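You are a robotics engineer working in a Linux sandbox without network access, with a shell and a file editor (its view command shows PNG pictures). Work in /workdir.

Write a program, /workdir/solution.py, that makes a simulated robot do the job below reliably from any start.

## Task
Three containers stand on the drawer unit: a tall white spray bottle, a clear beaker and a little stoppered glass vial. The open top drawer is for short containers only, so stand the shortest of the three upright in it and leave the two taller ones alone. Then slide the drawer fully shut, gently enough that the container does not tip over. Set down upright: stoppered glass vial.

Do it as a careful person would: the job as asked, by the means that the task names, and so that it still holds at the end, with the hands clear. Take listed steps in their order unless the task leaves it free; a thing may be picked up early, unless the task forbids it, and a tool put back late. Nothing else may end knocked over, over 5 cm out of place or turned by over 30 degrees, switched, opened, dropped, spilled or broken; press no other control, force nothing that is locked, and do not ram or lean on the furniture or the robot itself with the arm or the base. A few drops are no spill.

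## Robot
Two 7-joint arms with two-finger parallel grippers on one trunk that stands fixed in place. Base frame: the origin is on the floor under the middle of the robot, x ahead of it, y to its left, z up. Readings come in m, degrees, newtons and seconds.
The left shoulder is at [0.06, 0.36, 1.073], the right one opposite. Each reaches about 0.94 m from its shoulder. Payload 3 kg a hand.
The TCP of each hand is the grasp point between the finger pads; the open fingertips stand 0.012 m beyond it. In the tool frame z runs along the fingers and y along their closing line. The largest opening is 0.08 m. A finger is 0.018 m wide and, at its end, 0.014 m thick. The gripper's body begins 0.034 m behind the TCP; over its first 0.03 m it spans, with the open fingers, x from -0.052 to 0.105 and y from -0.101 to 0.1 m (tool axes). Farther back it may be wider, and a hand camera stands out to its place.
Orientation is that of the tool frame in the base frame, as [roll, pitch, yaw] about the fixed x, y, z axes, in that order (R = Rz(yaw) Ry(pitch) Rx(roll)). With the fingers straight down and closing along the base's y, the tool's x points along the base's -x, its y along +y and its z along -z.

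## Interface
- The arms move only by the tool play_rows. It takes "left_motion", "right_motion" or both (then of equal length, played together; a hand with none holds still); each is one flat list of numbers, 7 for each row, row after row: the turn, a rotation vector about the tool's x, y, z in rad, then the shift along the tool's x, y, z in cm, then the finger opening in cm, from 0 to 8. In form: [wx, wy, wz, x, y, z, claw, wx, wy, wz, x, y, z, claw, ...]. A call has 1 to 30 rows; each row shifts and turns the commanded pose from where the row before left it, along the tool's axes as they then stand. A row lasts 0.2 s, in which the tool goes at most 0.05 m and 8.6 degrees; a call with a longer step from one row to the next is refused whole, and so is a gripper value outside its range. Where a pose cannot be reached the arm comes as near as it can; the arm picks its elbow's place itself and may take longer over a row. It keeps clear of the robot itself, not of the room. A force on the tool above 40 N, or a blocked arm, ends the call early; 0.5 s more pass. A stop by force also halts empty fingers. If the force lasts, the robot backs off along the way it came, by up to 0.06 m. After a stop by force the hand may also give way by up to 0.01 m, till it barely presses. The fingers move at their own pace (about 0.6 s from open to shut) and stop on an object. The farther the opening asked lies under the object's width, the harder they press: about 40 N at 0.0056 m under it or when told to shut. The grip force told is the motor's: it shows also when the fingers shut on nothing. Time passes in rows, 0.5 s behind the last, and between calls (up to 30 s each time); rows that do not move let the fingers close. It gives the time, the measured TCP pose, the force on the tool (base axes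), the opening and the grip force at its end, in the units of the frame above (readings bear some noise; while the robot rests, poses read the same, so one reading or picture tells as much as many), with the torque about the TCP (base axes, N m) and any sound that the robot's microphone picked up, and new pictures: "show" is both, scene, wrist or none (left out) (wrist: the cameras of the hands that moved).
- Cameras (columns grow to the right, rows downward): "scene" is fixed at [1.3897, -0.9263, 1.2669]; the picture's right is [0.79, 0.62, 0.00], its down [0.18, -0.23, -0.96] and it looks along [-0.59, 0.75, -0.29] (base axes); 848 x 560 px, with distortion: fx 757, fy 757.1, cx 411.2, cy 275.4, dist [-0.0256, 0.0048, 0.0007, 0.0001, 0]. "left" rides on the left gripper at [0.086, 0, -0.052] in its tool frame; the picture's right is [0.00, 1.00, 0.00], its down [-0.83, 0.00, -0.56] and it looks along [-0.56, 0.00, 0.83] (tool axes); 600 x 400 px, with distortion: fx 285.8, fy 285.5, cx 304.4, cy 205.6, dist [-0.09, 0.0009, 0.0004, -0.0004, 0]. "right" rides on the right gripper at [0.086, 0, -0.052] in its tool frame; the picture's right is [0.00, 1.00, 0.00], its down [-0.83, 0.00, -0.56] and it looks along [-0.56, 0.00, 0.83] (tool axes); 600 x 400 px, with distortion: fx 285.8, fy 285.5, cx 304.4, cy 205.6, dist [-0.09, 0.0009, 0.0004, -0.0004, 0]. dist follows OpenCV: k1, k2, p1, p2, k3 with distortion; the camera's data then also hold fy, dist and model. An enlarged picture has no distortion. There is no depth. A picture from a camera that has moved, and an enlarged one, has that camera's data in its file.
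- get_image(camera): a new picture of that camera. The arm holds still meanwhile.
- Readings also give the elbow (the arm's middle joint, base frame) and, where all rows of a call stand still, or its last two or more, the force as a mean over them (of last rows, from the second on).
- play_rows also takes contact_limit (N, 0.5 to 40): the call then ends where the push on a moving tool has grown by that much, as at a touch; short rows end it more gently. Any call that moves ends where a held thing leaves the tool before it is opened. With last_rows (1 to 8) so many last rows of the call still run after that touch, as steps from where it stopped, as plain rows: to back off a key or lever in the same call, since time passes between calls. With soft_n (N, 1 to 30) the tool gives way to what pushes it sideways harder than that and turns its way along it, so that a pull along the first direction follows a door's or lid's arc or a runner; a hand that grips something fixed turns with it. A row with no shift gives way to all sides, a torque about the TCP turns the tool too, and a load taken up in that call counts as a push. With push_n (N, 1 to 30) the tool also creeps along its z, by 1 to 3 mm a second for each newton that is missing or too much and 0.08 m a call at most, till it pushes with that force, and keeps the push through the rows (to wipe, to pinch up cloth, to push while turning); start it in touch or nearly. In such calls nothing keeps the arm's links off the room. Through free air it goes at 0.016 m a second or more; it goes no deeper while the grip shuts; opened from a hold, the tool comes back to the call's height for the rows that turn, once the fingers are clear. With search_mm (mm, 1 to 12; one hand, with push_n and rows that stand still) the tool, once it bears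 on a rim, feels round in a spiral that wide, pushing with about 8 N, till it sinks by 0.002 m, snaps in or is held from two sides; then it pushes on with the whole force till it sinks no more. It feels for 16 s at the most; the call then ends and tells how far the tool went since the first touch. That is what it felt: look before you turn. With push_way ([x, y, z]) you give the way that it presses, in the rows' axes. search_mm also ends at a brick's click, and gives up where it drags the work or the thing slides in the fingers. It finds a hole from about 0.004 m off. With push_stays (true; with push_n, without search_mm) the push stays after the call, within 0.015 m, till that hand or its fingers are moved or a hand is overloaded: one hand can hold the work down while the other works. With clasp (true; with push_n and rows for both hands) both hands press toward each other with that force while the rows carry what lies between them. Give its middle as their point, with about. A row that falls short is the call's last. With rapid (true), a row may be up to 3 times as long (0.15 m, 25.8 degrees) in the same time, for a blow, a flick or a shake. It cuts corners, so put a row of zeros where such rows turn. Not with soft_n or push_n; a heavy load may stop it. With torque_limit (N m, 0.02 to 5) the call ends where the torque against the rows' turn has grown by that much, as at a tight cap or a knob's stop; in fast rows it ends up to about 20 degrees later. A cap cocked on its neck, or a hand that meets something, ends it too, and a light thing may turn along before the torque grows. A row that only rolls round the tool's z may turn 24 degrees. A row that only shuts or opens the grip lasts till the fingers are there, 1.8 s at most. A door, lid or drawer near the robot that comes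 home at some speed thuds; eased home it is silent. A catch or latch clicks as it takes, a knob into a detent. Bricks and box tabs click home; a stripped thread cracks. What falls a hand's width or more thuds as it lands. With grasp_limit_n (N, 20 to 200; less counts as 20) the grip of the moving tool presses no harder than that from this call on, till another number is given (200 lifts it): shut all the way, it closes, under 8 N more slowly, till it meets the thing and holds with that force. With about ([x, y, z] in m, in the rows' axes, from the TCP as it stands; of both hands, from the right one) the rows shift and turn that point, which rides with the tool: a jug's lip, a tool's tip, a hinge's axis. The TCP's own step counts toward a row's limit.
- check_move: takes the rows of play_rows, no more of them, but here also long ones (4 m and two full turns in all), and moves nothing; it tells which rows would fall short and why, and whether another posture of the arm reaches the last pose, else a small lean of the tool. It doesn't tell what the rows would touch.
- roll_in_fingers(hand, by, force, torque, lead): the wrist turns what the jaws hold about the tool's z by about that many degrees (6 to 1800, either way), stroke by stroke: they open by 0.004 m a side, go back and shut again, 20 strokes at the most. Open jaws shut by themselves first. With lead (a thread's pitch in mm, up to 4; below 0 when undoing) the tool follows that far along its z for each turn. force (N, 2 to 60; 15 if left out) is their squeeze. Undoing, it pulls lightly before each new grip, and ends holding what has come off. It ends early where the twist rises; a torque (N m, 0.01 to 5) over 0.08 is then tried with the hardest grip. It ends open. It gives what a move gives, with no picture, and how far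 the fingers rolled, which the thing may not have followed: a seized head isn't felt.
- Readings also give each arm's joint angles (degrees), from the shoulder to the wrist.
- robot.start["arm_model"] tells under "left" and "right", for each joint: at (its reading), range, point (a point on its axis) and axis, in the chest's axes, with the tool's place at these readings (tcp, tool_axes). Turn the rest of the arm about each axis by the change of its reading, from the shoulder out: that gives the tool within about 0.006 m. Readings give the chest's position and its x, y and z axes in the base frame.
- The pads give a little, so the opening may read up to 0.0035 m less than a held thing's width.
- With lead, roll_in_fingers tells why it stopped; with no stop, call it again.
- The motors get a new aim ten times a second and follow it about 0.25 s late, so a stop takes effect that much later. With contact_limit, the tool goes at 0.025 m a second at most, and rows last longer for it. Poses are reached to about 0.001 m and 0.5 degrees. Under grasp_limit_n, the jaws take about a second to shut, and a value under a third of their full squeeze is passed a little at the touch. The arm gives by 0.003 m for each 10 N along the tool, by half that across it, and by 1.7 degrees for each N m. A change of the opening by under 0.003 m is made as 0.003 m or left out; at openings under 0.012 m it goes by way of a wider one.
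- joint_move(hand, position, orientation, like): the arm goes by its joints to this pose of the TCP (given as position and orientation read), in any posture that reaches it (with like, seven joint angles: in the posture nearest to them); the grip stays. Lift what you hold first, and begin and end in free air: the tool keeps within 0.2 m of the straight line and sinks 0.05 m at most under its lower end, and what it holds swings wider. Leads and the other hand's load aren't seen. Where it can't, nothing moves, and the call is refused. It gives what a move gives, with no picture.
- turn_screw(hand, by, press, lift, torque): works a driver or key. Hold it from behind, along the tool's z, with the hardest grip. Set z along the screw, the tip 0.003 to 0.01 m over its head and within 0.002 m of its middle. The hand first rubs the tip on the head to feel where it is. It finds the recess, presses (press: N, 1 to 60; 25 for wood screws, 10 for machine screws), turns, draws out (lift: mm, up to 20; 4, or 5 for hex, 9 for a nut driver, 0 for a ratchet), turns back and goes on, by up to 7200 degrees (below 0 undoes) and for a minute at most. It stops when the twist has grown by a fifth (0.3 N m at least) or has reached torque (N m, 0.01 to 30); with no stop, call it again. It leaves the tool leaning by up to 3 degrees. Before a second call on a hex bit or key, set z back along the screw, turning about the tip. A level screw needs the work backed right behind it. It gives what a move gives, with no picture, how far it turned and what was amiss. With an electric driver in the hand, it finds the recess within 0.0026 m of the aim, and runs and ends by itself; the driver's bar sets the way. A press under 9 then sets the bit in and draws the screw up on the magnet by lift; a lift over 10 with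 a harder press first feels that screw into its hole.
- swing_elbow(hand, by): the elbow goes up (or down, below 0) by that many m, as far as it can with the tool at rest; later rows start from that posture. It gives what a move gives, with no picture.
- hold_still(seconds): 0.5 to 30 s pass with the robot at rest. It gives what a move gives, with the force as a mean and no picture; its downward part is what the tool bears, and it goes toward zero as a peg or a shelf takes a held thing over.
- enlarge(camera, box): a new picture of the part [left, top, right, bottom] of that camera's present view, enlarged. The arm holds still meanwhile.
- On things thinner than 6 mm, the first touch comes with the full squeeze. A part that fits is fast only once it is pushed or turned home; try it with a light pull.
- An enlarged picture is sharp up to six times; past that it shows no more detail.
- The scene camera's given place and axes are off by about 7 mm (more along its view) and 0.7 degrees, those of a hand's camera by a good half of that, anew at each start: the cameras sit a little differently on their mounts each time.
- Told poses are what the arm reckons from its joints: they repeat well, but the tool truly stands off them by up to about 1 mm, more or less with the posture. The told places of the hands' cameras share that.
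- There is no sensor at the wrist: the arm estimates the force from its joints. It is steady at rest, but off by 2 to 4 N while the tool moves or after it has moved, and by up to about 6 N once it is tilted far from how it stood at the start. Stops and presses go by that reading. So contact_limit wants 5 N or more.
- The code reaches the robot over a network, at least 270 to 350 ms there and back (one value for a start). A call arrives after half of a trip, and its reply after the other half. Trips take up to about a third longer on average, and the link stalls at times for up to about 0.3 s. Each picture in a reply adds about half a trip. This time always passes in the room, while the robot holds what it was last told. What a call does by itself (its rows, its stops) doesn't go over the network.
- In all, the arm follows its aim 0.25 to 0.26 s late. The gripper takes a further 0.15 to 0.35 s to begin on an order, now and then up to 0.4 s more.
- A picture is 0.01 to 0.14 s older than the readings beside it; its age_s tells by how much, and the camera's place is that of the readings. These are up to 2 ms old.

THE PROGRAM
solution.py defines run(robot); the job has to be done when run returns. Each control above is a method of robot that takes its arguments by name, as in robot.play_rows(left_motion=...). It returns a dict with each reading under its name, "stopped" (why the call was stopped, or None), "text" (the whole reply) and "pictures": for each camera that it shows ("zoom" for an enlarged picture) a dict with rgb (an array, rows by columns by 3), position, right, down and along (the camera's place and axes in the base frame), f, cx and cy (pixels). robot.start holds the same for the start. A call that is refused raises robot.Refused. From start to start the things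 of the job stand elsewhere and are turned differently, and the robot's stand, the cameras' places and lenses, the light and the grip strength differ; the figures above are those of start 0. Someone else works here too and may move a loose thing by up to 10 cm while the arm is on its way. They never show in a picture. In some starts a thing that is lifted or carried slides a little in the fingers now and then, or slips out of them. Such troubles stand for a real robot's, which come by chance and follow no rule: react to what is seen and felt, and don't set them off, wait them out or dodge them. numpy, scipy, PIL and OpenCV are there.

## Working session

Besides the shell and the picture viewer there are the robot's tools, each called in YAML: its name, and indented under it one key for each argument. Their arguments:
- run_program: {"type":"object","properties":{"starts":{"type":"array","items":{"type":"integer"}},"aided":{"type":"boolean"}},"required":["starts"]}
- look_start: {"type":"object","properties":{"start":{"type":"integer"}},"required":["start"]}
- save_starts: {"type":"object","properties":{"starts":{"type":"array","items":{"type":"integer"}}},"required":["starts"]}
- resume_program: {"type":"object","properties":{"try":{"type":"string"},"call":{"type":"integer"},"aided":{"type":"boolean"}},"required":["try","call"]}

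Start 0 reads:
t: 0.0
left_position: [0.4695, 0.3115, 1.1273]
left_orientation: [180.0, 0.0, 179.9]
left_wrist_force: [0.0, 0.0, 0.0]
left_wrist_torque: [0.0, 0.0, 0.0]
left_gripper_width: 0.08
left_grasp_force: 0.1
left_joint angles: [2.9, -25.9, 3.4, 136.7, 1.6, 69.2, 5.3]
left_elbow: [-0.0042, 0.358, 1.3931]
right_position: [0.5773, -0.2353, 1.1513]
right_orientation: [-180.0, 0.0, -180.0]
right_wrist_force: [0.0, 0.0, 0.0]
right_wrist_torque: [0.0, 0.0, 0.0]
right_gripper_width: 0.08
right_grasp_force: 0.1
right_joint angles: [8.3, -5.3, 5.1, 112.8, 0.5, 72.5, 13.2]
right_elbow: [0.111, -0.345, 1.3948]
chest position: [-0.0001, 0.0001, 1.073]
chest axes: [[1.0, 0.0002, 0.0], [-0.0002, 1.0, 0.0], [0.0, 0.0, 1.0]]
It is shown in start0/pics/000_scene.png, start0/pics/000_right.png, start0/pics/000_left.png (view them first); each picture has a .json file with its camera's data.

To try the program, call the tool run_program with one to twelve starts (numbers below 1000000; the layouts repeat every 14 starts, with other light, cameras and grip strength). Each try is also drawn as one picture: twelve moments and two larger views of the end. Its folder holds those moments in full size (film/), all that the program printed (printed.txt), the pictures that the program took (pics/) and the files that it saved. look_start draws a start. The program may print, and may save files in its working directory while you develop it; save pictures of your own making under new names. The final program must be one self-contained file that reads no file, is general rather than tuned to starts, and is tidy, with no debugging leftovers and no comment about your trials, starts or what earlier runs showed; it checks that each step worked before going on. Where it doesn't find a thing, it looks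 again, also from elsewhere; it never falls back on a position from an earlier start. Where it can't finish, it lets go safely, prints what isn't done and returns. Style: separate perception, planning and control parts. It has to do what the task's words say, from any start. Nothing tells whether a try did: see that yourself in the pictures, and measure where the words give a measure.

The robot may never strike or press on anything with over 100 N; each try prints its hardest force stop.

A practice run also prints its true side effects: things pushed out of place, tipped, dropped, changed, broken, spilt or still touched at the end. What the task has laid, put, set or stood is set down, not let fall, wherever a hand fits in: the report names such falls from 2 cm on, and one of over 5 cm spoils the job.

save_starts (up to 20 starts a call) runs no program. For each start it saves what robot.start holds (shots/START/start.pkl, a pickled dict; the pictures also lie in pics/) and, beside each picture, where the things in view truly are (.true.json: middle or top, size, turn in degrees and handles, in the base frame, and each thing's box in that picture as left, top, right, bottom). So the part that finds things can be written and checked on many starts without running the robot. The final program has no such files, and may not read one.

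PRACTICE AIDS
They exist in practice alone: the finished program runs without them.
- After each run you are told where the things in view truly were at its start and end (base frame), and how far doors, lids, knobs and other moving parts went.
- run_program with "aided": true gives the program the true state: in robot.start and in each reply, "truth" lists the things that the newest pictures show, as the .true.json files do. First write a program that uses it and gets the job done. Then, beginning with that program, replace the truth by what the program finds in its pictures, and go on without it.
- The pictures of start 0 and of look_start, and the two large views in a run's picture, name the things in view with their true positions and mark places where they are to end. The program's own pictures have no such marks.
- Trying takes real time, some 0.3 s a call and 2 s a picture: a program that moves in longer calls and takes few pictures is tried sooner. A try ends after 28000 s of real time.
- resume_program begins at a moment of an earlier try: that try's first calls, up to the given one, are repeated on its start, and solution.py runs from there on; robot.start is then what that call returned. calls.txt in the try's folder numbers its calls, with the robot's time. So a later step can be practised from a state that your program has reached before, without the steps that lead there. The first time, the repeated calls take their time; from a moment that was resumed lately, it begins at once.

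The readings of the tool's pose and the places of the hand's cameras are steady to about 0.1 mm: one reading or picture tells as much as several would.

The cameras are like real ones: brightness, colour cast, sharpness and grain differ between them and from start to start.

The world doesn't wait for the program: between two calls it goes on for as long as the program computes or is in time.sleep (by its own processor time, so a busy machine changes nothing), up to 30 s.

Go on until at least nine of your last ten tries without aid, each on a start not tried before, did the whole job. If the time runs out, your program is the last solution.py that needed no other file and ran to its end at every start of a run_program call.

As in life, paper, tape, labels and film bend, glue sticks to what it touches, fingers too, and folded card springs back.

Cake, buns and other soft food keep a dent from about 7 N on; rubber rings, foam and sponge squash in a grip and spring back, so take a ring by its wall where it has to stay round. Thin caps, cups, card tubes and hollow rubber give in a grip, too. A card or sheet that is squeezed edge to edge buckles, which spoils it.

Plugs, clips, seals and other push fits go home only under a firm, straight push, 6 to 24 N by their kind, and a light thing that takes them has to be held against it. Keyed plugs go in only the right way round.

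```bash
cd /workdir; ls -laR . | head -50; cat start0/pics/*.json; nproc; python3 -V; python3 -c "import cv2,scipy,numpy;print(cv2.__version__,scipy.__version__,numpy.__version__)"
```

```text
.:
total 16
drwxr-xr-x  4 agent agent 4096 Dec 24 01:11 .
drwxr-xr-x 22 root  root  4096 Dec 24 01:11 ..
drwxr-xr-x  2 agent agent 4096 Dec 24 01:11 pics
drwxr-xr-x  3 agent agent 4096 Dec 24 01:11 start0

./pics:
total 8
drwxr-xr-x 2 agent agent 4096 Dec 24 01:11 .
drwxr-xr-x 4 agent agent 4096 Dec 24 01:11 ..

./start0:
total 12
drwxr-xr-x 3 agent agent 4096 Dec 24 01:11 .
drwxr-xr-x 4 agent agent 4096 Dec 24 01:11 ..
drwxr-xr-x 2 agent agent 4096 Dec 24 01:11 pics

./start0/pics:
total 1260
drwxr-xr-x 2 agent agent   4096 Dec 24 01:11 .
drwxr-xr-x 3 agent agent   4096 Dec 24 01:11 ..
-rw-r--r-- 1 agent agent    273 Jan  1  1970 000_left.json
-rw-r--r-- 1 agent agent 334905 Jan  1  1970 000_left.png
-rw-r--r-- 1 agent agent    274 Jan  1  1970 000_right.json
-rw-r--r-- 1 agent agent 349004 Jan  1  1970 000_right.png
-rw-r--r-- 1 agent agent    274 Jan  1  1970 000_scene.json
-rw-r--r-- 1 agent agent 580448 Jan  1  1970 000_scene.png
{"position": [0.3829, 0.3115, 1.1797], "right": [0.0024, 1.0, -0.0001], "down": [0.8269, -0.002, 0.5624], "along": [0.5624, -0.0015, -0.8269], "f": 285.8, "cx": 304.4, "cy": 205.6, "fy": 285.5, "dist": [-0.09, 0.0009, 0.0004, -0.0004, 0], "model": "radial", "age_s": 0.118}{"position": [0.4905, -0.2358, 1.2034], "right": [0.0015, 1.0, 0.0002], "down": [0.8274, -0.0014, 0.5616], "along": [0.5616, -0.0007, -0.8274], "f": 285.8, "cx": 304.4, "cy": 205.6, "fy": 285.5, "dist": [-0.09, 0.0009, 0.0004, -0.0004, 0], "model": "radial", "age_s": 0.127}{"position": [1.3897, -0.9263, 1.2669], "right": [0.7861, 0.618, 0.0], "down": [0.1809, -0.2301, -0.9562], "along":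 [-0.591, 0.7517, -0.2926], "f": 757.0, "cx": 411.2, "cy": 275.4, "fy": 757.1, "dist": [-0.0256, 0.0048, 0.0007, 0.0001, 0], "model": "radial", "age_s": 0.118}2
Python 3.13.15
4.12.0 1.16.1 2.3.5
```

View /workdir/start0/pics/000_scene.png

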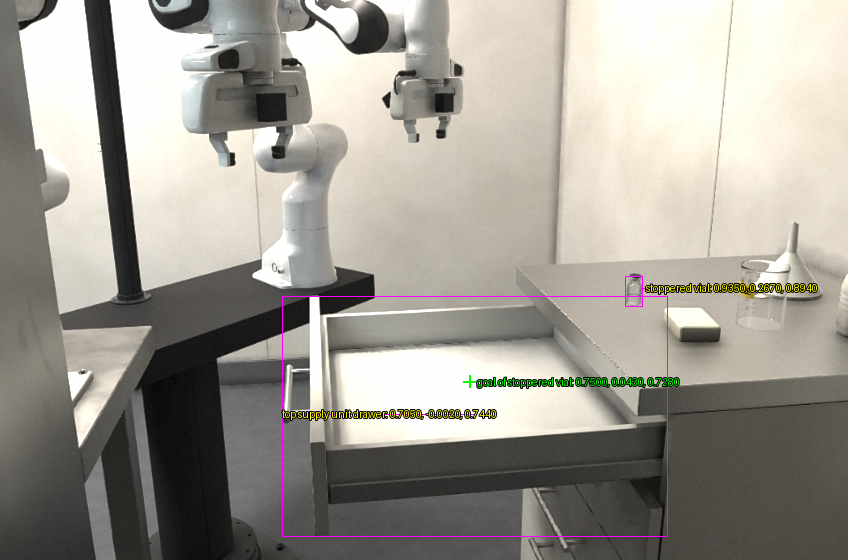

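View /workdir/start0/pics/000_right.png

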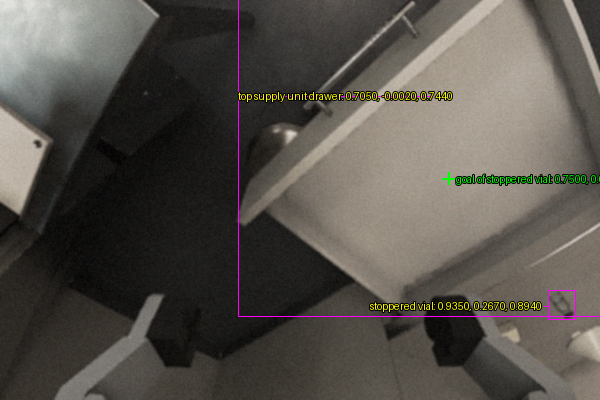

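View /workdir/start0/pics/000_left.png

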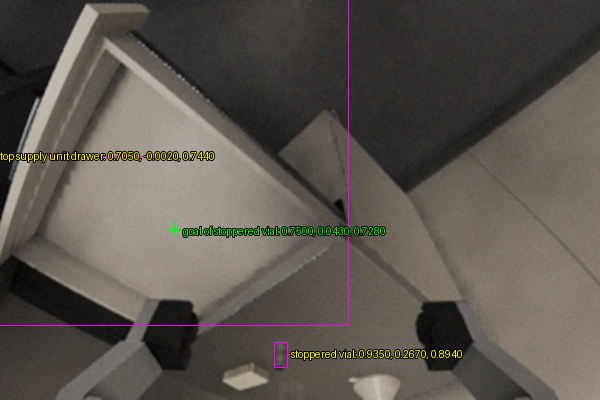

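save_starts:
  starts: [0,1,2,3,4,5,6,7,8,9,10,11,12,13,14,15,16,17,18,19]

```text
shots/0: start.pkl, pics/000_scene.true.json, pics/000_right.true.json, pics/000_left.true.json
shots/1: start.pkl, pics/000_scene.true.json, pics/000_right.true.json, pics/000_left.true.json
shots/2: start.pkl, pics/000_scene.true.json, pics/000_right.true.json, pics/000_left.true.json
shots/3: start.pkl, pics/000_scene.true.json, pics/000_right.true.json, pics/000_left.true.json
shots/4: start.pkl, pics/000_scene.true.json, pics/000_right.true.json, pics/000_left.true.json
shots/5: start.pkl, pics/000_scene.true.json, pics/000_right.true.json, pics/000_left.true.json
shots/6: start.pkl, pics/000_scene.true.json, pics/000_right.true.json, pics/000_left.true.json
shots/7: start.pkl, pics/000_scene.true.json, pics/000_right.true.json, pics/000_left.true.json
shots/8: start.pkl, pics/000_scene.true.json, pics/000_right.true.json, pics/000_left.true.json
shots/9: start.pkl, pics/000_scene.true.json, pics/000_right.true.json, pics/000_left.true.json
shots/10: start.pkl, pics/000_scene.true.json, pics/000_right.true.json, pics/000_left.true.json
shots/11: start.pkl, pics/000_scene.true.json, pics/000_right.true.json, pics/000_left.true.json
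shots/12: start.pkl, pics/000_scene.true.json, pics/000_right.true.json, pics/000_left.true.json
shots/13: start.pkl, pics/000_scene.true.json, pics/000_right.true.json, pics/000_left.true.json
shots/14: start.pkl, pics/000_scene.true.json, pics/000_right.true.json, pics/000_left.true.json
shots/15: start.pkl, pics/000_scene.true.json, pics/000_right.true.json, pics/000_left.true.json
shots/16: start.pkl, pics/000_scene.true.json, pics/000_right.true.json, pics/000_left.true.json
shots/17: start.pkl, pics/000_scene.true.json, pics/000_right.true.json, pics/000_left.true.json
shots/18: start.pkl, pics/000_scene.true.json, pics/000_right.true.json, pics/000_left.true.json
shots/19: start.pkl, pics/000_scene.true.json, pics/000_right.true.json, pics/000_left.true.json
```

```bash
cd /workdir; ls shots/0 shots/0/pics; for f in shots/0/pics/*.true.json; do echo $f; cat $f; echo; done; python3 -c "
import pickle
d=pickle.load(open('shots/0/start.pkl','rb'))
for k,v in d.items():
    if k=='pictures':
        for c,p in v.items(): print(c,{a:(b if a!='rgb' else b.shape) for a,b in p.items()})
    else: print(k,':',v)
"
```

```text
shots/0:
pics
start.pkl

shots/0/pics:
000_left.json
000_left.png
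000_left.true.json
000_right.json
000_right.png
000_right.true.json
000_scene.json
000_scene.png
000_scene.true.json
shots/0/pics/000_left.true.json
{"time_s": 0.0, "things": [{"name": "stoppered vial", "centre": [0.935, 0.267, 0.894], "size": [0.025, 0.025, 0.048], "yaw": -135.0, "tilt": 0, "foot_top_z": [0.87, 0.918], "box": [274, 342, 287, 367]}, {"name": "top supply unit drawer inside", "top": [0.75, 0.043, 0.728], "size": [0.511, 0.456], "yaw": -45.0}, {"name": "top supply unit drawer", "centre": [0.705, -0.002, 0.744], "handles": [[0.541, -0.166, 0.761]], "moves": "slides", "axis": [-0.71, -0.71, 0.0], "now": 0.445, "shut_open": [0.0, 0.445], "box": [-6, -11, 348, 325]}]}
shots/0/pics/000_right.true.json
{"time_s": 0.0, "things": [{"name": "stoppered vial", "centre": [0.935, 0.267, 0.894], "size": [0.025, 0.025, 0.048], "yaw": -135.0, "tilt": 0, "foot_top_z": [0.87, 0.918], "box": [548, 290, 575, 319]}, {"name": "top supply unit drawer inside", "top": [0.75, 0.043, 0.728], "size": [0.511, 0.456], "yaw": -45.0}, {"name": "top supply unit drawer", "centre": [0.705, -0.002, 0.744], "handles": [[0.541, -0.166, 0.761]], "moves": "slides", "axis": [-0.71, -0.71, 0.0], "now": 0.445, "shut_open": [0.0, 0.445], "box": [238, -119, 623, 316]}]}
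shots/0/pics/000_scene.true.json
{"time_s": 0.0, "things": [{"name": "stoppered vial", "centre": [0.935, 0.267, 0.894], "size": [0.025, 0.025, 0.048], "yaw": -135.0, "tilt": 0, "foot_top_z": [0.87, 0.918], "box": [625, 276, 642, 306]}, {"name": "top supply unit drawer inside", "top": [0.75, 0.043, 0.728], "size": [0.511, 0.456], "yaw": -45.0}, {"name": "top supply unit drawer", "centre": [0.705, -0.002, 0.744], "handles": [[0.541, -0.166, 0.761]], "moves": "slides", "axis": [-0.71, -0.71, 0.0], "now": 0.445, "shut_open": [0.0, 0.445], "box": [282, 296, 667, 536]}]}
stopped : None
text : t: 0.0
left_position: [0.4695, 0.3115, 1.1273]
left_orientation: [180.0, 0.0, 179.9]
left_wrist_force: [0.0, 0.0, 0.0]
left_wrist_torque: [0.0, 0.0, 0.0]
left_gripper_width: 0.08
left_grasp_force: 0.1
left_joint angles: [2.9, -25.9, 3.4, 136.7, 1.6, 69.2, 5.3]
left_elbow: [-0.0042, 0.358, 1.3931]
right_position: [0.5773, -0.2353, 1.1513]
right_orientation: [-180.0, 0.0, -180.0]
right_wrist_force: [0.0, 0.0, 0.0]
right_wrist_torque: [0.0, 0.0, 0.0]
right_gripper_width: 0.08
right_grasp_force: 0.1
right_joint angles: [8.3, -5.3, 5.1, 112.8, 0.5, 72.5, 13.2]
right_elbow: [0.111, -0.345, 1.3948]
chest position: [-0.0001, 0.0001, 1.073]
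chest axes: [[1.0, 0.0002, 0.0], [-0.0002, 1.0, 0.0], [0.0, 0.0, 1.0]]
t : 0.0
left_position : [0.4695, 0.3115, 1.1273]
left_orientation : [180.0, 0.0, 179.9]
left_wrist_force : [0.0, 0.0, 0.0]
left_wrist_torque : [0.0, 0.0, 0.0]
left_gripper_width : 0.08
left_grasp_force : 0.1
left_joint angles : [2.9, -25.9, 3.4, 136.7, 1.6, 69.2, 5.3]
left_elbow : [-0.0042, 0.358, 1.3931]
right_position : [0.5773, -0.2353, 1.1513]
right_orientation : [-180.0, 0.0, -180.0]
right_wrist_force : [0.0, 0.0, 0.0]
right_wrist_torque : [0.0, 0.0, 0.0]
right_gripper_width : 0.08
right_grasp_force : 0.1
right_joint angles : [8.3, -5.3, 5.1, 112.8, 0.5, 72.5, 13.2]
right_elbow : [0.111, -0.345, 1.3948]
chest position : [-0.0001, 0.0001, 1.073]
chest axes : [[1.0, 0.0002, 0.0], [-0.0002, 1.0, 0.0], [0.0, 0.0, 1.0]]
scene {'position': array([ 1.3897, -0.9263,  1.2669]), 'right': array([0.7861, 0.618 , 0.    ]), 'down': array([ 0.1809, -0.2301, -0.9562]), 'along': array([-0.591 ,  0.7517, -0.2926]), 'f': 757.0, 'cx': 411.2, 'cy': 275.4, 'fy': 757.1, 'dist': array([-0.0256,  0.0048,  0.0007,  0.0001,  0.    ]), 'model': 'radial', 'age_s': 0.118, 'rgb': (560, 848, 3)}
right {'position': array([ 0.4905, -0.2358,  1.2034]), 'right': array([1.5e-03, 1.0e+00, 2.0e-04]), 'down': array([ 0.8274, -0.0014,  0.5616]), 'along': array([ 5.616e-01, -7.000e-04, -8.274e-01]), 'f': 285.8, 'cx': 304.4, 'cy': 205.6, 'fy': 285.5, 'dist': array([-0.09  ,  0.0009,  0.0004, -0.0004,  0.    ]), 'model': 'radial', 'age_s': 0.127, 'rgb': (400, 600, 3)}
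left {'position': array([0.3829, 0.3115, 1.1797]), 'right': array([ 2.4e-03,  1.0e+00, -1.0e-04]), 'down': array([ 0.8269, -0.002 ,  0.5624]), 'along': array([ 0.5624, -0.0015, -0.8269]), 'f': 285.8, 'cx': 304.4, 'cy': 205.6, 'fy': 285.5, 'dist': array([-0.09  ,  0.0009,  0.0004, -0.0004,  0.    ]), 'model': 'radial', 'age_s': 0.118, 'rgb': (400, 600, 3)}
arm_model : {'left': {'at': [2.87, -25.94, 3.4, 136.66, 1.6, 69.23, 5.27], 'range': [[-164.0, 164.0], [-99.0, 99.0], [-164.0, 164.0], [6.0, 174.0], [-164.0, 164.0], [-33.0, 179.0], [-209.0, 119.0]], 'point': [[0.06, 0.36, 0.0], [0.06, 0.36, 0.0], [-0.0781, 0.3669, 0.2842], [-0.0043, 0.3583, 0.3202], [0.3821, 0.3197, 0.2613], [0.3821, 0.3197, 0.2613], [0.4697, 0.3114, 0.1543]], 'axis': [[0.0, 0.0, -1.0], [0.0501, 0.9987, 0.0], [0.4369, -0.0219, -0.8993], [0.1034, 0.9943, 0.026], [-0.931, 0.0875, 0.3543], [0.0935, 0.9956, -0.0002], [-0.0003, 0.0002, 1.0]], 'slides': [False, False, False, False, False, False, False], 'tcp': [0.4697, 0.3114, 0.0543], 'tool_axes': [[-1.0, 0.0016, -0.0003], [0.0016, 1.0, -0.0002], [0.0003, -0.0002, -1.0]]}, 'right': {'at': [8.27, -5.28, 5.05, 112.78, 0.48, 72.52, 13.19], 'range': [[-164.0, 164.0], [-99.0, 99.0], [-164.0, 164.0], [6.0, 174.0], [-164.0, 164.0], [-33.0, 179.0], [-209.0, 119.0]], 'point': [[0.06, -0.36, 0.0], [0.06, -0.36, 0.0], [0.0312, -0.3642, 0.3147], [0.1112, -0.3452, 0.3222], [0.4918, -0.2555, 0.2853], [0.4918, -0.2555, 0.2853], [0.5774, -0.2355, 0.1782]], 'axis': [[0.0, 0.0, 1.0], [-0.1439, 0.9896, 0.0], [-0.091, -0.0132, 0.9958], [-0.2301, 0.9731, -0.0081], [0.9286, 0.2171, -0.301], [-0.2276, 0.9738, -0.0001], [-0.0006, -0.0002, -1.0]], 'slides': [False, False, False, False, False, False, False], 'tcp': [0.5773, -0.2355, 0.0782], 'tool_axes': [[-1.0, 0.0005, 0.0006], [0.0005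, 1.0, -0.0002], [-0.0006, -0.0002, -1.0]]}}
```

```bash
cd /workdir; mkdir -p v; python3 -c "
import cv2,numpy as np
for k,rng in enumerate([range(0,6),range(6,12),range(12,18)]):
    ims=[cv2.imread(f'shots/{i}/pics/000_scene.png') for i in rng]
    for i,im in zip(rng,ims): cv2.putText(im,str(i),(10,40),0,1.3,(0,0,255),3)
    cv2.imwrite(f'v/m{k}.png',np.vstack([np.hstack(ims[j:j+2]) for j in (0,2,4)]))
"
python3 -c "
import json,pickle
for i in range(20):
    d=pickle.load(open(f'shots/{i}/start.pkl','rb'))
    print(i,d['left_position'],d['right_position'],d['chest position'], d['pictures']['scene']['position'],d['pictures']['scene']['along'],d['pictures']['scene']['f'])
    print('   ',open(f'shots/{i}/pics/000_scene.true.json').read().replace('\n','').replace('  ',''))
"
```

```text
0 [0.4695, 0.3115, 1.1273] [0.5773, -0.2353, 1.1513] [-0.0001, 0.0001, 1.073] [ 1.3897 -0.9263  1.2669] [-0.591   0.7517 -0.2926] 757.0
    {"time_s": 0.0, "things": [{"name": "stoppered vial", "centre": [0.935, 0.267, 0.894], "size": [0.025, 0.025, 0.048], "yaw": -135.0, "tilt": 0, "foot_top_z": [0.87, 0.918], "box": [625, 276, 642, 306]}, {"name": "top supply unit drawer inside", "top": [0.75, 0.043, 0.728], "size": [0.511, 0.456], "yaw": -45.0}, {"name": "top supply unit drawer", "centre": [0.705, -0.002, 0.744], "handles": [[0.541, -0.166, 0.761]], "moves": "slides", "axis": [-0.71, -0.71, 0.0], "now": 0.445, "shut_open": [0.0, 0.445], "box": [282, 296, 667, 536]}]}
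1 [0.6184, 0.2603, 1.1694] [0.6278, -0.2158, 1.1541] [0.0, 0.0001, 1.0729] [ 1.7062 -1.2497  1.3295] [-0.6671  0.7043 -0.2426] 757.0
    {"time_s": 0.0, "things": [{"name": "stoppered vial", "centre": [0.783, 0.277, 0.894], "size": [0.025, 0.025, 0.048], "yaw": -135.0, "tilt": 0, "foot_top_z": [0.87, 0.918], "box": [569, 270, 580, 291]}, {"name": "top supply unit drawer inside", "top": [0.68, -0.027, 0.728], "size": [0.511, 0.456], "yaw": -45.0}, {"name": "top supply unit drawer", "centre": [0.634, -0.073, 0.744], "handles": [[0.47, -0.237, 0.761]], "moves": "slides", "axis": [-0.71, -0.71, 0.0], "now": 0.445, "shut_open": [0.0, 0.445], "box": [318, 292, 582, 443]}, {"name": "rubber stopper", "centre": [0.783, 0.277, 0.916], "size": [0.019, 0.019, 0.01], "yaw": -135.0, "tilt": 0, "foot_top_z": [0.911, 0.921], "box": [572, 269, 579, 274]}, {"name": "waste beaker", "centre": [0.983, 0.293, 0.917], "size": [0.075, 0.071, 0.095], "yaw": -135.0, "tilt": 0, "foot_top_z": [0.87, 0.965], "box": [639, 259, 676, 308]}]}
2 [0.5324, 0.3311, 1.0968] [0.5683, -0.1878, 1.141] [0.0, 0.0001, 1.0731] [ 0.1166 -0.7653  1.2073] [ 0.4379  0.8568 -0.2721] 757.0
    {"time_s": 0.0, "things": [{"name": "stoppered vial", "centre": [0.772, 0.359, 0.894], "size": [0.025, 0.025, 0.048], "yaw": -135.0, "tilt": 0, "foot_top_z": [0.87, 0.918], "box": [453, 233, 468, 261]}, {"name": "top supply unit drawer inside", "top": [0.715, 0.008, 0.728], "size": [0.511, 0.456], "yaw": -45.0}, {"name": "top supply unit drawer", "centre": [0.67, -0.037, 0.744], "handles": [[0.506, -0.201, 0.761]], "moves": "slides", "axis": [-0.71, -0.71, 0.0], "now": 0.445, "shut_open": [0.0, 0.445], "box": [266, 302, 825, 561]}, {"name": "rubber stopper", "centre": [0.772, 0.359, 0.916], "size": [0.019, 0.019, 0.01], "yaw": -135.0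, "tilt": 0, "foot_top_z": [0.911, 0.921], "box": [455, 230, 466, 237]}]}
3 [0.6104, 0.3356, 1.0946] [0.5896, -0.2016, 1.1493] [-0.0001, -0.0001, 1.0728] [ 1.086  -0.7788  1.1897] [-0.4713  0.8219 -0.3201] 607.2
    {"time_s": 0.0, "things": [{"name": "stoppered vial", "centre": [0.95, 0.252, 0.894], "size": [0.025, 0.025, 0.048], "yaw": -135.0, "tilt": 0, "foot_top_z": [0.87, 0.918], "box": [634, 237, 651, 267]}, {"name": "top supply unit drawer inside", "top": [0.75, 0.043, 0.728], "size": [0.511, 0.456], "yaw": -45.0}, {"name": "top supply unit drawer", "centre": [0.705, -0.002, 0.744], "handles": [[0.541, -0.166, 0.761]], "moves": "slides", "axis": [-0.71, -0.71, 0.0], "now": 0.445, "shut_open": [0.0, 0.445], "box": [282, 265, 722, 546]}, {"name": "rubber stopper", "centre": [0.95, 0.252, 0.916], "size": [0.019, 0.019, 0.01], "yaw": -135.0, "tilt": 0, "foot_top_z": [0.911, 0.921], "box": [639, 234, 651, 243]}]}
4 [0.491, 0.2356, 1.1927] [0.619, -0.1462, 1.1605] [-0.0002, -0.0001, 1.0729] [0.0155 0.6136 1.1995] [ 0.7103 -0.6679 -0.2221] 647.0
    {"time_s": 0.0, "things": [{"name": "stoppered vial", "centre": [0.833, 0.369, 0.894], "size": [0.025, 0.025, 0.048], "yaw": -135.0, "tilt": 0, "foot_top_z": [0.87, 0.918], "box": [108, 365, 131, 405]}, {"name": "top supply unit drawer inside", "top": [0.75, 0.043, 0.728], "size": [0.511, 0.456], "yaw": -45.0}, {"name": "top supply unit drawer", "centre": [0.705, -0.002, 0.744], "handles": [[0.541, -0.166, 0.761]], "moves": "slides", "axis": [-0.71, -0.71, 0.0], "now": 0.445, "shut_open": [0.0, 0.445], "box": [150, 328, 568, 571]}]}
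5 [0.5135, 0.3093, 1.1155] [0.5973, -0.226, 1.1765] [-0.0, 0.0001, 1.0732] [0.183  0.767  1.1019] [ 0.5222 -0.8438 -0.1236] 710.4
    {"time_s": 0.0, "things": [{"name": "stoppered vial", "centre": [0.936, 0.267, 0.894], "size": [0.025, 0.025, 0.048], "yaw": -135.0, "tilt": 0, "foot_top_z": [0.87, 0.918], "box": [102, 331, 125, 374]}, {"name": "top supply unit drawer inside", "top": [0.75, 0.043, 0.728], "size": [0.511, 0.456], "yaw": -45.0}, {"name": "top supply unit drawer", "centre": [0.705, -0.002, 0.744], "handles": [[0.541, -0.166, 0.761]], "moves": "slides", "axis": [-0.71, -0.71, 0.0], "now": 0.445, "shut_open": [0.0, 0.445], "box": [160, 328, 650, 571]}]}
6 [0.5837, 0.1485, 1.1124] [0.5748, -0.3154, 1.133] [-0.0001, 0.0001, 1.0729] [ 1.1629 -0.739   1.3008] [-0.6082  0.661  -0.4395] 581.7
    {"time_s": 0.0, "things": [{"name": "stoppered vial", "centre": [0.776, 0.214, 0.894], "size": [0.025, 0.025, 0.048], "yaw": -135.0, "tilt": 0, "foot_top_z": [0.87, 0.918], "box": [602, 235, 618, 263]}, {"name": "top supply unit drawer inside", "top": [0.68, -0.098, 0.728], "size": [0.511, 0.456], "yaw": -45.0}, {"name": "top supply unit drawer", "centre": [0.634, -0.144, 0.744], "handles": [[0.47, -0.308, 0.761]], "moves": "slides", "axis": [-0.71, -0.71, 0.0], "now": 0.445, "shut_open": [0.0, 0.445], "box": [265, 258, 664, 554]}, {"name": "rubber stopper", "centre": [0.776, 0.214, 0.916], "size": [0.019, 0.019, 0.01], "yaw": -135.0, "tilt": 0, "foot_top_z": [0.911, 0.921], "box": [608, 232, 618, 240]}, {"name": "waste beaker", "centre": [0.975, 0.23, 0.917], "size": [0.075, 0.071, 0.095], "yaw": -135.0, "tilt": 0, "foot_top_z": [0.87, 0.965], "box": [703, 228, 765, 299]}]}
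7 [0.6042, 0.1824, 1.0959] [0.5143, -0.3237, 1.1065] [-0.0, -0.0001, 1.073] [ 1.4235 -0.9825  1.3169] [-0.6727  0.6697 -0.3147] 757.0
    {"time_s": 0.0, "things": [{"name": "stoppered vial", "centre": [0.796, 0.123, 0.894], "size": [0.025, 0.025, 0.048], "yaw": -135.0, "tilt": 0, "foot_top_z": [0.87, 0.918], "box": [597, 275, 614, 305]}, {"name": "top supply unit drawer inside", "top": [0.609, -0.098, 0.728], "size": [0.511, 0.456], "yaw": -45.0}, {"name": "top supply unit drawer", "centre": [0.564, -0.143, 0.744], "handles": [[0.4, -0.308, 0.761]], "moves": "slides", "axis": [-0.71, -0.71, 0.0], "now": 0.445, "shut_open": [0.0, 0.445], "box": [249, 274, 595, 498]}, {"name": "rubber stopper", "centre": [0.796, 0.123, 0.916], "size": [0.019, 0.019, 0.01], "yaw": -135.0, "tilt": 0, "foot_top_z": [0.911, 0.921], "box": [601, 273, 613, 281]}, {"name": "cleanroom sponge", "centre": [0.918, 0.041, 0.883], "corners": [[0.966, 0.022, 0.881], [0.916, 0.093, 0.885], [0.87, 0.06, 0.885], [0.92, -0.01, 0.885]], "top_z": 0.896, "box": [623, 309, 671, 347]}, {"name": "waste beaker", "centre": [0.995, 0.139, 0.917], "size": [0.075, 0.071, 0.095], "yaw": -135.0, "tilt": 0, "foot_top_z": [0.87, 0.965], "box": [698, 267, 755, 340]}]}
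8 [0.5213, 0.1936, 1.1876] [0.5288, -0.3198, 1.1154] [-0.0001, -0.0003, 1.0728] [ 1.1842 -0.7961  1.1586] [-0.6201  0.731  -0.2847] 618.9
    {"time_s": 0.0, "things": [{"name": "stoppered vial", "centre": [0.838, 0.202, 0.894], "size": [0.025, 0.025, 0.048], "yaw": -135.0, "tilt": 0, "foot_top_z": [0.87, 0.918], "box": [642, 239, 660, 270]}, {"name": "top supply unit drawer inside", "top": [0.68, -0.098, 0.728], "size": [0.511, 0.456], "yaw": -45.0}, {"name": "top supply unit drawer", "centre": [0.634, -0.144, 0.744], "handles": [[0.47, -0.308, 0.761]], "moves": "slides", "axis": [-0.71, -0.71, 0.0], "now": 0.445, "shut_open": [0.0, 0.445], "box": [248, 269, 694, 548]}, {"name": "rubber stopper", "centre": [0.838, 0.202, 0.916], "size": [0.019, 0.019, 0.01], "yaw": -135.0, "tilt": 0, "foot_top_z": [0.911, 0.921], "box": [647, 236, 660, 244]}]}
9 [0.0691, 0.7796, 1.0946] [0.5339, 0.0481, 1.1397] [-0.0001, 0.0, 1.0729] [1.6862 0.2698 1.212 ] [-0.9658  0.1047 -0.2373] 757.0
    {"time_s": 0.0, "things": [{"name": "stoppered vial", "centre": [0.437, 0.8, 0.894], "size": [0.025, 0.025, 0.048], "yaw": -90.0, "tilt": 0, "foot_top_z": [0.87, 0.918], "box": [625, 253, 641, 281]}, {"name": "top supply unit drawer inside", "top": [0.5, 0.511, 0.728], "size": [0.511, 0.456], "yaw": 0.0}, {"name": "top supply unit drawer", "centre": [0.5, 0.447, 0.744], "handles": [[0.5, 0.215, 0.761]], "moves": "slides", "axis": [0.0, -1.0, 0.0], "now": 0.445, "shut_open": [0.0, 0.445], "box": [294, 277, 670, 489]}, {"name": "rubber stopper", "centre": [0.437, 0.8, 0.916], "size": [0.019, 0.019, 0.01], "yaw": -90.0, "tilt": 0, "foot_top_z": [0.911, 0.921], "box": [630, 249, 641, 257]}]}
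10 [0.3302, 0.6815, 1.0971] [0.5532, -0.205, 1.2042] [-0.0, 0.0, 1.073] [ 1.6462 -1.1666  1.2872] [-0.6239  0.7457 -0.2337] 757.0
    {"time_s": 0.0, "things": [{"name": "stoppered vial", "centre": [0.915, 0.349, 0.894], "size": [0.025, 0.025, 0.048], "yaw": -135.0, "tilt": 0, "foot_top_z": [0.87, 0.918], "box": [592, 266, 604, 289]}, {"name": "top supply unit drawer inside", "top": [0.75, 0.043, 0.728], "size": [0.511, 0.456], "yaw": -45.0}, {"name": "top supply unit drawer", "centre": [0.705, -0.002, 0.744], "handles": [[0.541, -0.166, 0.761]], "moves": "slides", "axis": [-0.71, -0.71, 0.0], "now": 0.445, "shut_open": [0.0, 0.445], "box": [308, 287, 596, 449]}]}
11 [0.6067, 0.2534, 1.1643] [0.5225, -0.3214, 1.1369] [-0.0, 0.0001, 1.073] [ 1.6684 -1.2646  1.2772] [-0.693   0.6885 -0.2136] 757.0
    {"time_s": 0.0, "things": [{"name": "stoppered vial", "centre": [0.695, 0.224, 0.894], "size": [0.025, 0.025, 0.048], "yaw": -135.0, "tilt": 0, "foot_top_z": [0.87, 0.918], "box": [563, 276, 575, 297]}, {"name": "top supply unit drawer inside", "top": [0.609, -0.098, 0.728], "size": [0.511, 0.456], "yaw": -45.0}, {"name": "top supply unit drawer", "centre": [0.564, -0.143, 0.744], "handles": [[0.4, -0.308, 0.761]], "moves": "slides", "axis": [-0.71, -0.71, 0.0], "now": 0.445, "shut_open": [0.0, 0.445], "box": [304, 301, 573, 449]}, {"name": "rubber stopper", "centre": [0.695, 0.224, 0.916], "size": [0.019, 0.019, 0.01], "yaw": -135.0, "tilt": 0, "foot_top_z": [0.911, 0.921], "box": [566, 274, 574, 280]}, {"name": "waste beaker", "centre": [0.894, 0.24, 0.917], "size": [0.075, 0.071, 0.095], "yaw": -135.0, "tilt": 0, "foot_top_z": [0.87, 0.965], "box": [633, 264, 670, 313]}, {"name": "funnel", "centre": [0.884, 0.442, 0.932], "size": [0.135, 0.115, 0.125], "yaw": -115.0, "tilt":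 0, "foot_top_z": [0.87, 0.995], "box": [667, 242, 716, 300]}]}
12 [0.5344, 0.2314, 1.19] [0.6124, -0.1833, 1.1838] [-0.0, -0.0002, 1.0731] [ 1.2617 -0.6969  1.1007] [-0.6322  0.7462 -0.2085] 651.8
    {"time_s": 0.0, "things": [{"name": "stoppered vial", "centre": [0.933, 0.27, 0.894], "size": [0.025, 0.025, 0.048], "yaw": -135.0, "tilt": 0, "foot_top_z": [0.87, 0.918], "box": [659, 264, 679, 297]}, {"name": "top supply unit drawer inside", "top": [0.75, 0.043, 0.728], "size": [0.511, 0.456], "yaw": -45.0}, {"name": "top supply unit drawer", "centre": [0.705, -0.002, 0.744], "handles": [[0.541, -0.166, 0.761]], "moves": "slides", "axis": [-0.71, -0.71, 0.0], "now": 0.445, "shut_open": [0.0, 0.445], "box": [256, 285, 724, 546]}]}
13 [0.5207, 0.2142, 1.1121] [0.5175, -0.291, 1.1029] [0.0, -0.0, 1.0731] [ 0.1249 -0.8984  1.2303] [ 0.2947  0.8996 -0.3222] 757.0
    {"time_s": 0.0, "things": [{"name": "stoppered vial", "centre": [0.782, 0.137, 0.894], "size": [0.025, 0.025, 0.048], "yaw": -135.0, "tilt": 0, "foot_top_z": [0.87, 0.918], "box": [601, 221, 619, 253]}, {"name": "top supply unit drawer inside", "top": [0.609, -0.098, 0.728], "size": [0.511, 0.456], "yaw": -45.0}, {"name": "top supply unit drawer", "centre": [0.564, -0.144, 0.744], "handles": [[0.4, -0.308, 0.761]], "moves": "slides", "axis": [-0.71, -0.71, 0.0], "now": 0.445, "shut_open": [0.0, 0.445], "box": [279, 282, 851, 572]}, {"name": "rubber stopper", "centre": [0.782, 0.137, 0.916], "size": [0.019, 0.019, 0.01], "yaw": -135.0, "tilt": 0, "foot_top_z": [0.911, 0.921], "box": [605, 218, 617, 227]}]}
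14 [0.6204, 0.3214, 1.1283] [0.5452, -0.2005, 1.1829] [-0.0001, -0.0001, 1.0729] [ 0.1132 -0.6752  1.2517] [ 0.4973  0.797  -0.3429] 757.0
    {"time_s": 0.0, "things": [{"name": "stoppered vial", "centre": [0.936, 0.267, 0.894], "size": [0.025, 0.025, 0.048], "yaw": -135.0, "tilt": 0, "foot_top_z": [0.87, 0.918], "box": [526, 210, 542, 240]}, {"name": "top supply unit drawer inside", "top": [0.75, 0.043, 0.728], "size": [0.511, 0.456], "yaw": -45.0}, {"name": "top supply unit drawer", "centre": [0.705, -0.002, 0.744], "handles": [[0.541, -0.166, 0.761]], "moves": "slides", "axis": [-0.71, -0.71, 0.0], "now": 0.445, "shut_open": [0.0, 0.445], "box": [251, 277, 822, 548]}, {"name": "rubber stopper", "centre": [0.936, 0.267, 0.916], "size": [0.019, 0.019, 0.01], "yaw": -135.0, "tilt": 0, "foot_top_z": [0.911, 0.921], "box": [529, 207, 541, 215]}]}
15 [0.5744, 0.2362, 1.1298] [0.5474, -0.1784, 1.1592] [0.0001, -0.0, 1.073] [ 0.0554 -0.7073  1.3269] [ 0.4924  0.7798 -0.3866] 705.7
    {"time_s": 0.0, "things": [{"name": "stoppered vial", "centre": [0.783, 0.277, 0.894], "size": [0.025, 0.025, 0.048], "yaw": -135.0, "tilt": 0, "foot_top_z": [0.87, 0.918], "box": [447, 221, 460, 248]}, {"name": "top supply unit drawer inside", "top": [0.68, -0.028, 0.728], "size": [0.511, 0.456], "yaw": -45.0}, {"name": "top supply unit drawer", "centre": [0.634, -0.073, 0.744], "handles": [[0.47, -0.237, 0.761]], "moves": "slides", "axis": [-0.71, -0.71, 0.0], "now": 0.445, "shut_open": [0.0, 0.445], "box": [260, 290, 786, 560]}, {"name": "rubber stopper", "centre": [0.783, 0.277, 0.916], "size": [0.019, 0.019, 0.01], "yaw": -135.0, "tilt": 0, "foot_top_z": [0.911, 0.921], "box": [448, 218, 459, 226]}]}
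16 [0.5779, 0.361, 1.1794] [0.6413, -0.1624, 1.1294] [-0.0001, 0.0001, 1.0731] [ 1.0556 -0.8094  1.1501] [-0.5273  0.8007 -0.2844] 618.5
    {"time_s": 0.0, "things": [{"name": "stoppered vial", "centre": [0.772, 0.359, 0.894], "size": [0.025, 0.025, 0.048], "yaw": -135.0, "tilt": 0, "foot_top_z": [0.87, 0.918], "box": [620, 232, 635, 259]}, {"name": "top supply unit drawer inside", "top": [0.715, 0.008, 0.728], "size": [0.511, 0.456], "yaw": -45.0}, {"name": "top supply unit drawer", "centre": [0.67, -0.037, 0.744], "handles": [[0.506, -0.201, 0.761]], "moves": "slides", "axis": [-0.71, -0.71, 0.0], "now": 0.445, "shut_open": [0.0, 0.445], "box": [317, 282, 785, 570]}, {"name": "rubber stopper", "centre": [0.772, 0.359, 0.916], "size": [0.019, 0.019, 0.01], "yaw": -135.0, "tilt": 0, "foot_top_z": [0.911, 0.921], "box": [624, 230, 634, 237]}]}
17 [0.6126, 0.2532, 1.1649] [0.6616, -0.1422, 1.1993] [-0.0002, -0.0001, 1.0729] [ 1.4982 -0.8986  1.3977] [-0.6218  0.6869 -0.3762] 757.0
    {"time_s": 0.0, "things": [{"name": "stoppered vial", "centre": [0.95, 0.252, 0.894], "size": [0.025, 0.025, 0.048], "yaw": -135.0, "tilt": 0, "foot_top_z": [0.87, 0.918], "box": [604, 271, 620, 299]}, {"name": "top supply unit drawer inside", "top": [0.75, 0.043, 0.728], "size": [0.511, 0.456], "yaw": -45.0}, {"name": "top supply unit drawer", "centre": [0.705, -0.002, 0.744], "handles": [[0.541, -0.166, 0.761]], "moves": "slides", "axis": [-0.71, -0.71, 0.0], "now": 0.445, "shut_open": [0.0, 0.445], "box": [275, 267, 614, 498]}, {"name": "rubber stopper", "centre": [0.95, 0.252, 0.916], "size": [0.019, 0.019, 0.01], "yaw": -135.0, "tilt": 0, "foot_top_z": [0.911, 0.921], "box": [609, 268, 620, 276]}]}
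18 [0.5773, 0.3936, 1.0968] [0.4909, -0.1601, 1.1335] [-0.0001, 0.0, 1.073] [ 1.1792 -0.6847  1.2044] [-0.5936  0.7287 -0.3415] 594.6
    {"time_s": 0.0, "things": [{"name": "stoppered vial", "centre": [0.833, 0.369, 0.894], "size": [0.025, 0.025, 0.048], "yaw": -135.0, "tilt": 0, "foot_top_z": [0.87, 0.918], "box": [615, 234, 631, 261]}, {"name": "top supply unit drawer inside", "top": [0.75, 0.043, 0.728], "size": [0.511, 0.456], "yaw": -45.0}, {"name": "top supply unit drawer", "centre": [0.705, -0.002, 0.744], "handles": [[0.541, -0.166, 0.761]], "moves": "slides", "axis": [-0.71, -0.71, 0.0], "now": 0.445, "shut_open": [0.0, 0.445], "box": [290, 268, 719, 550]}, {"name": "rubber stopper", "centre": [0.833, 0.369, 0.916], "size": [0.019, 0.019, 0.01], "yaw": -135.0, "tilt": 0, "foot_top_z": [0.911, 0.921], "box": [619, 231, 630, 238]}]}
19 [0.4551, 0.2676, 1.0969] [0.5414, -0.2101, 1.1241] [0.0, 0.0, 1.0731] [ 1.2122 -0.6199  1.2488] [-0.5941  0.6998 -0.3968] 578.8
    {"time_s": 0.0, "things": [{"name": "stoppered vial", "centre": [0.936, 0.267, 0.894], "size": [0.025, 0.025, 0.048], "yaw": -135.0, "tilt": 0, "foot_top_z": [0.87, 0.918], "box": [632, 247, 651, 277]}, {"name": "top supply unit drawer inside", "top": [0.75, 0.043, 0.728], "size": [0.511, 0.456], "yaw": -45.0}, {"name": "top supply unit drawer", "centre": [0.705, -0.002, 0.744], "handles": [[0.541, -0.166, 0.761]], "moves": "slides", "axis": [-0.71, -0.71, 0.0], "now": 0.445, "shut_open": [0.0, 0.445], "box": [266, 250, 681, 544]}]}
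```

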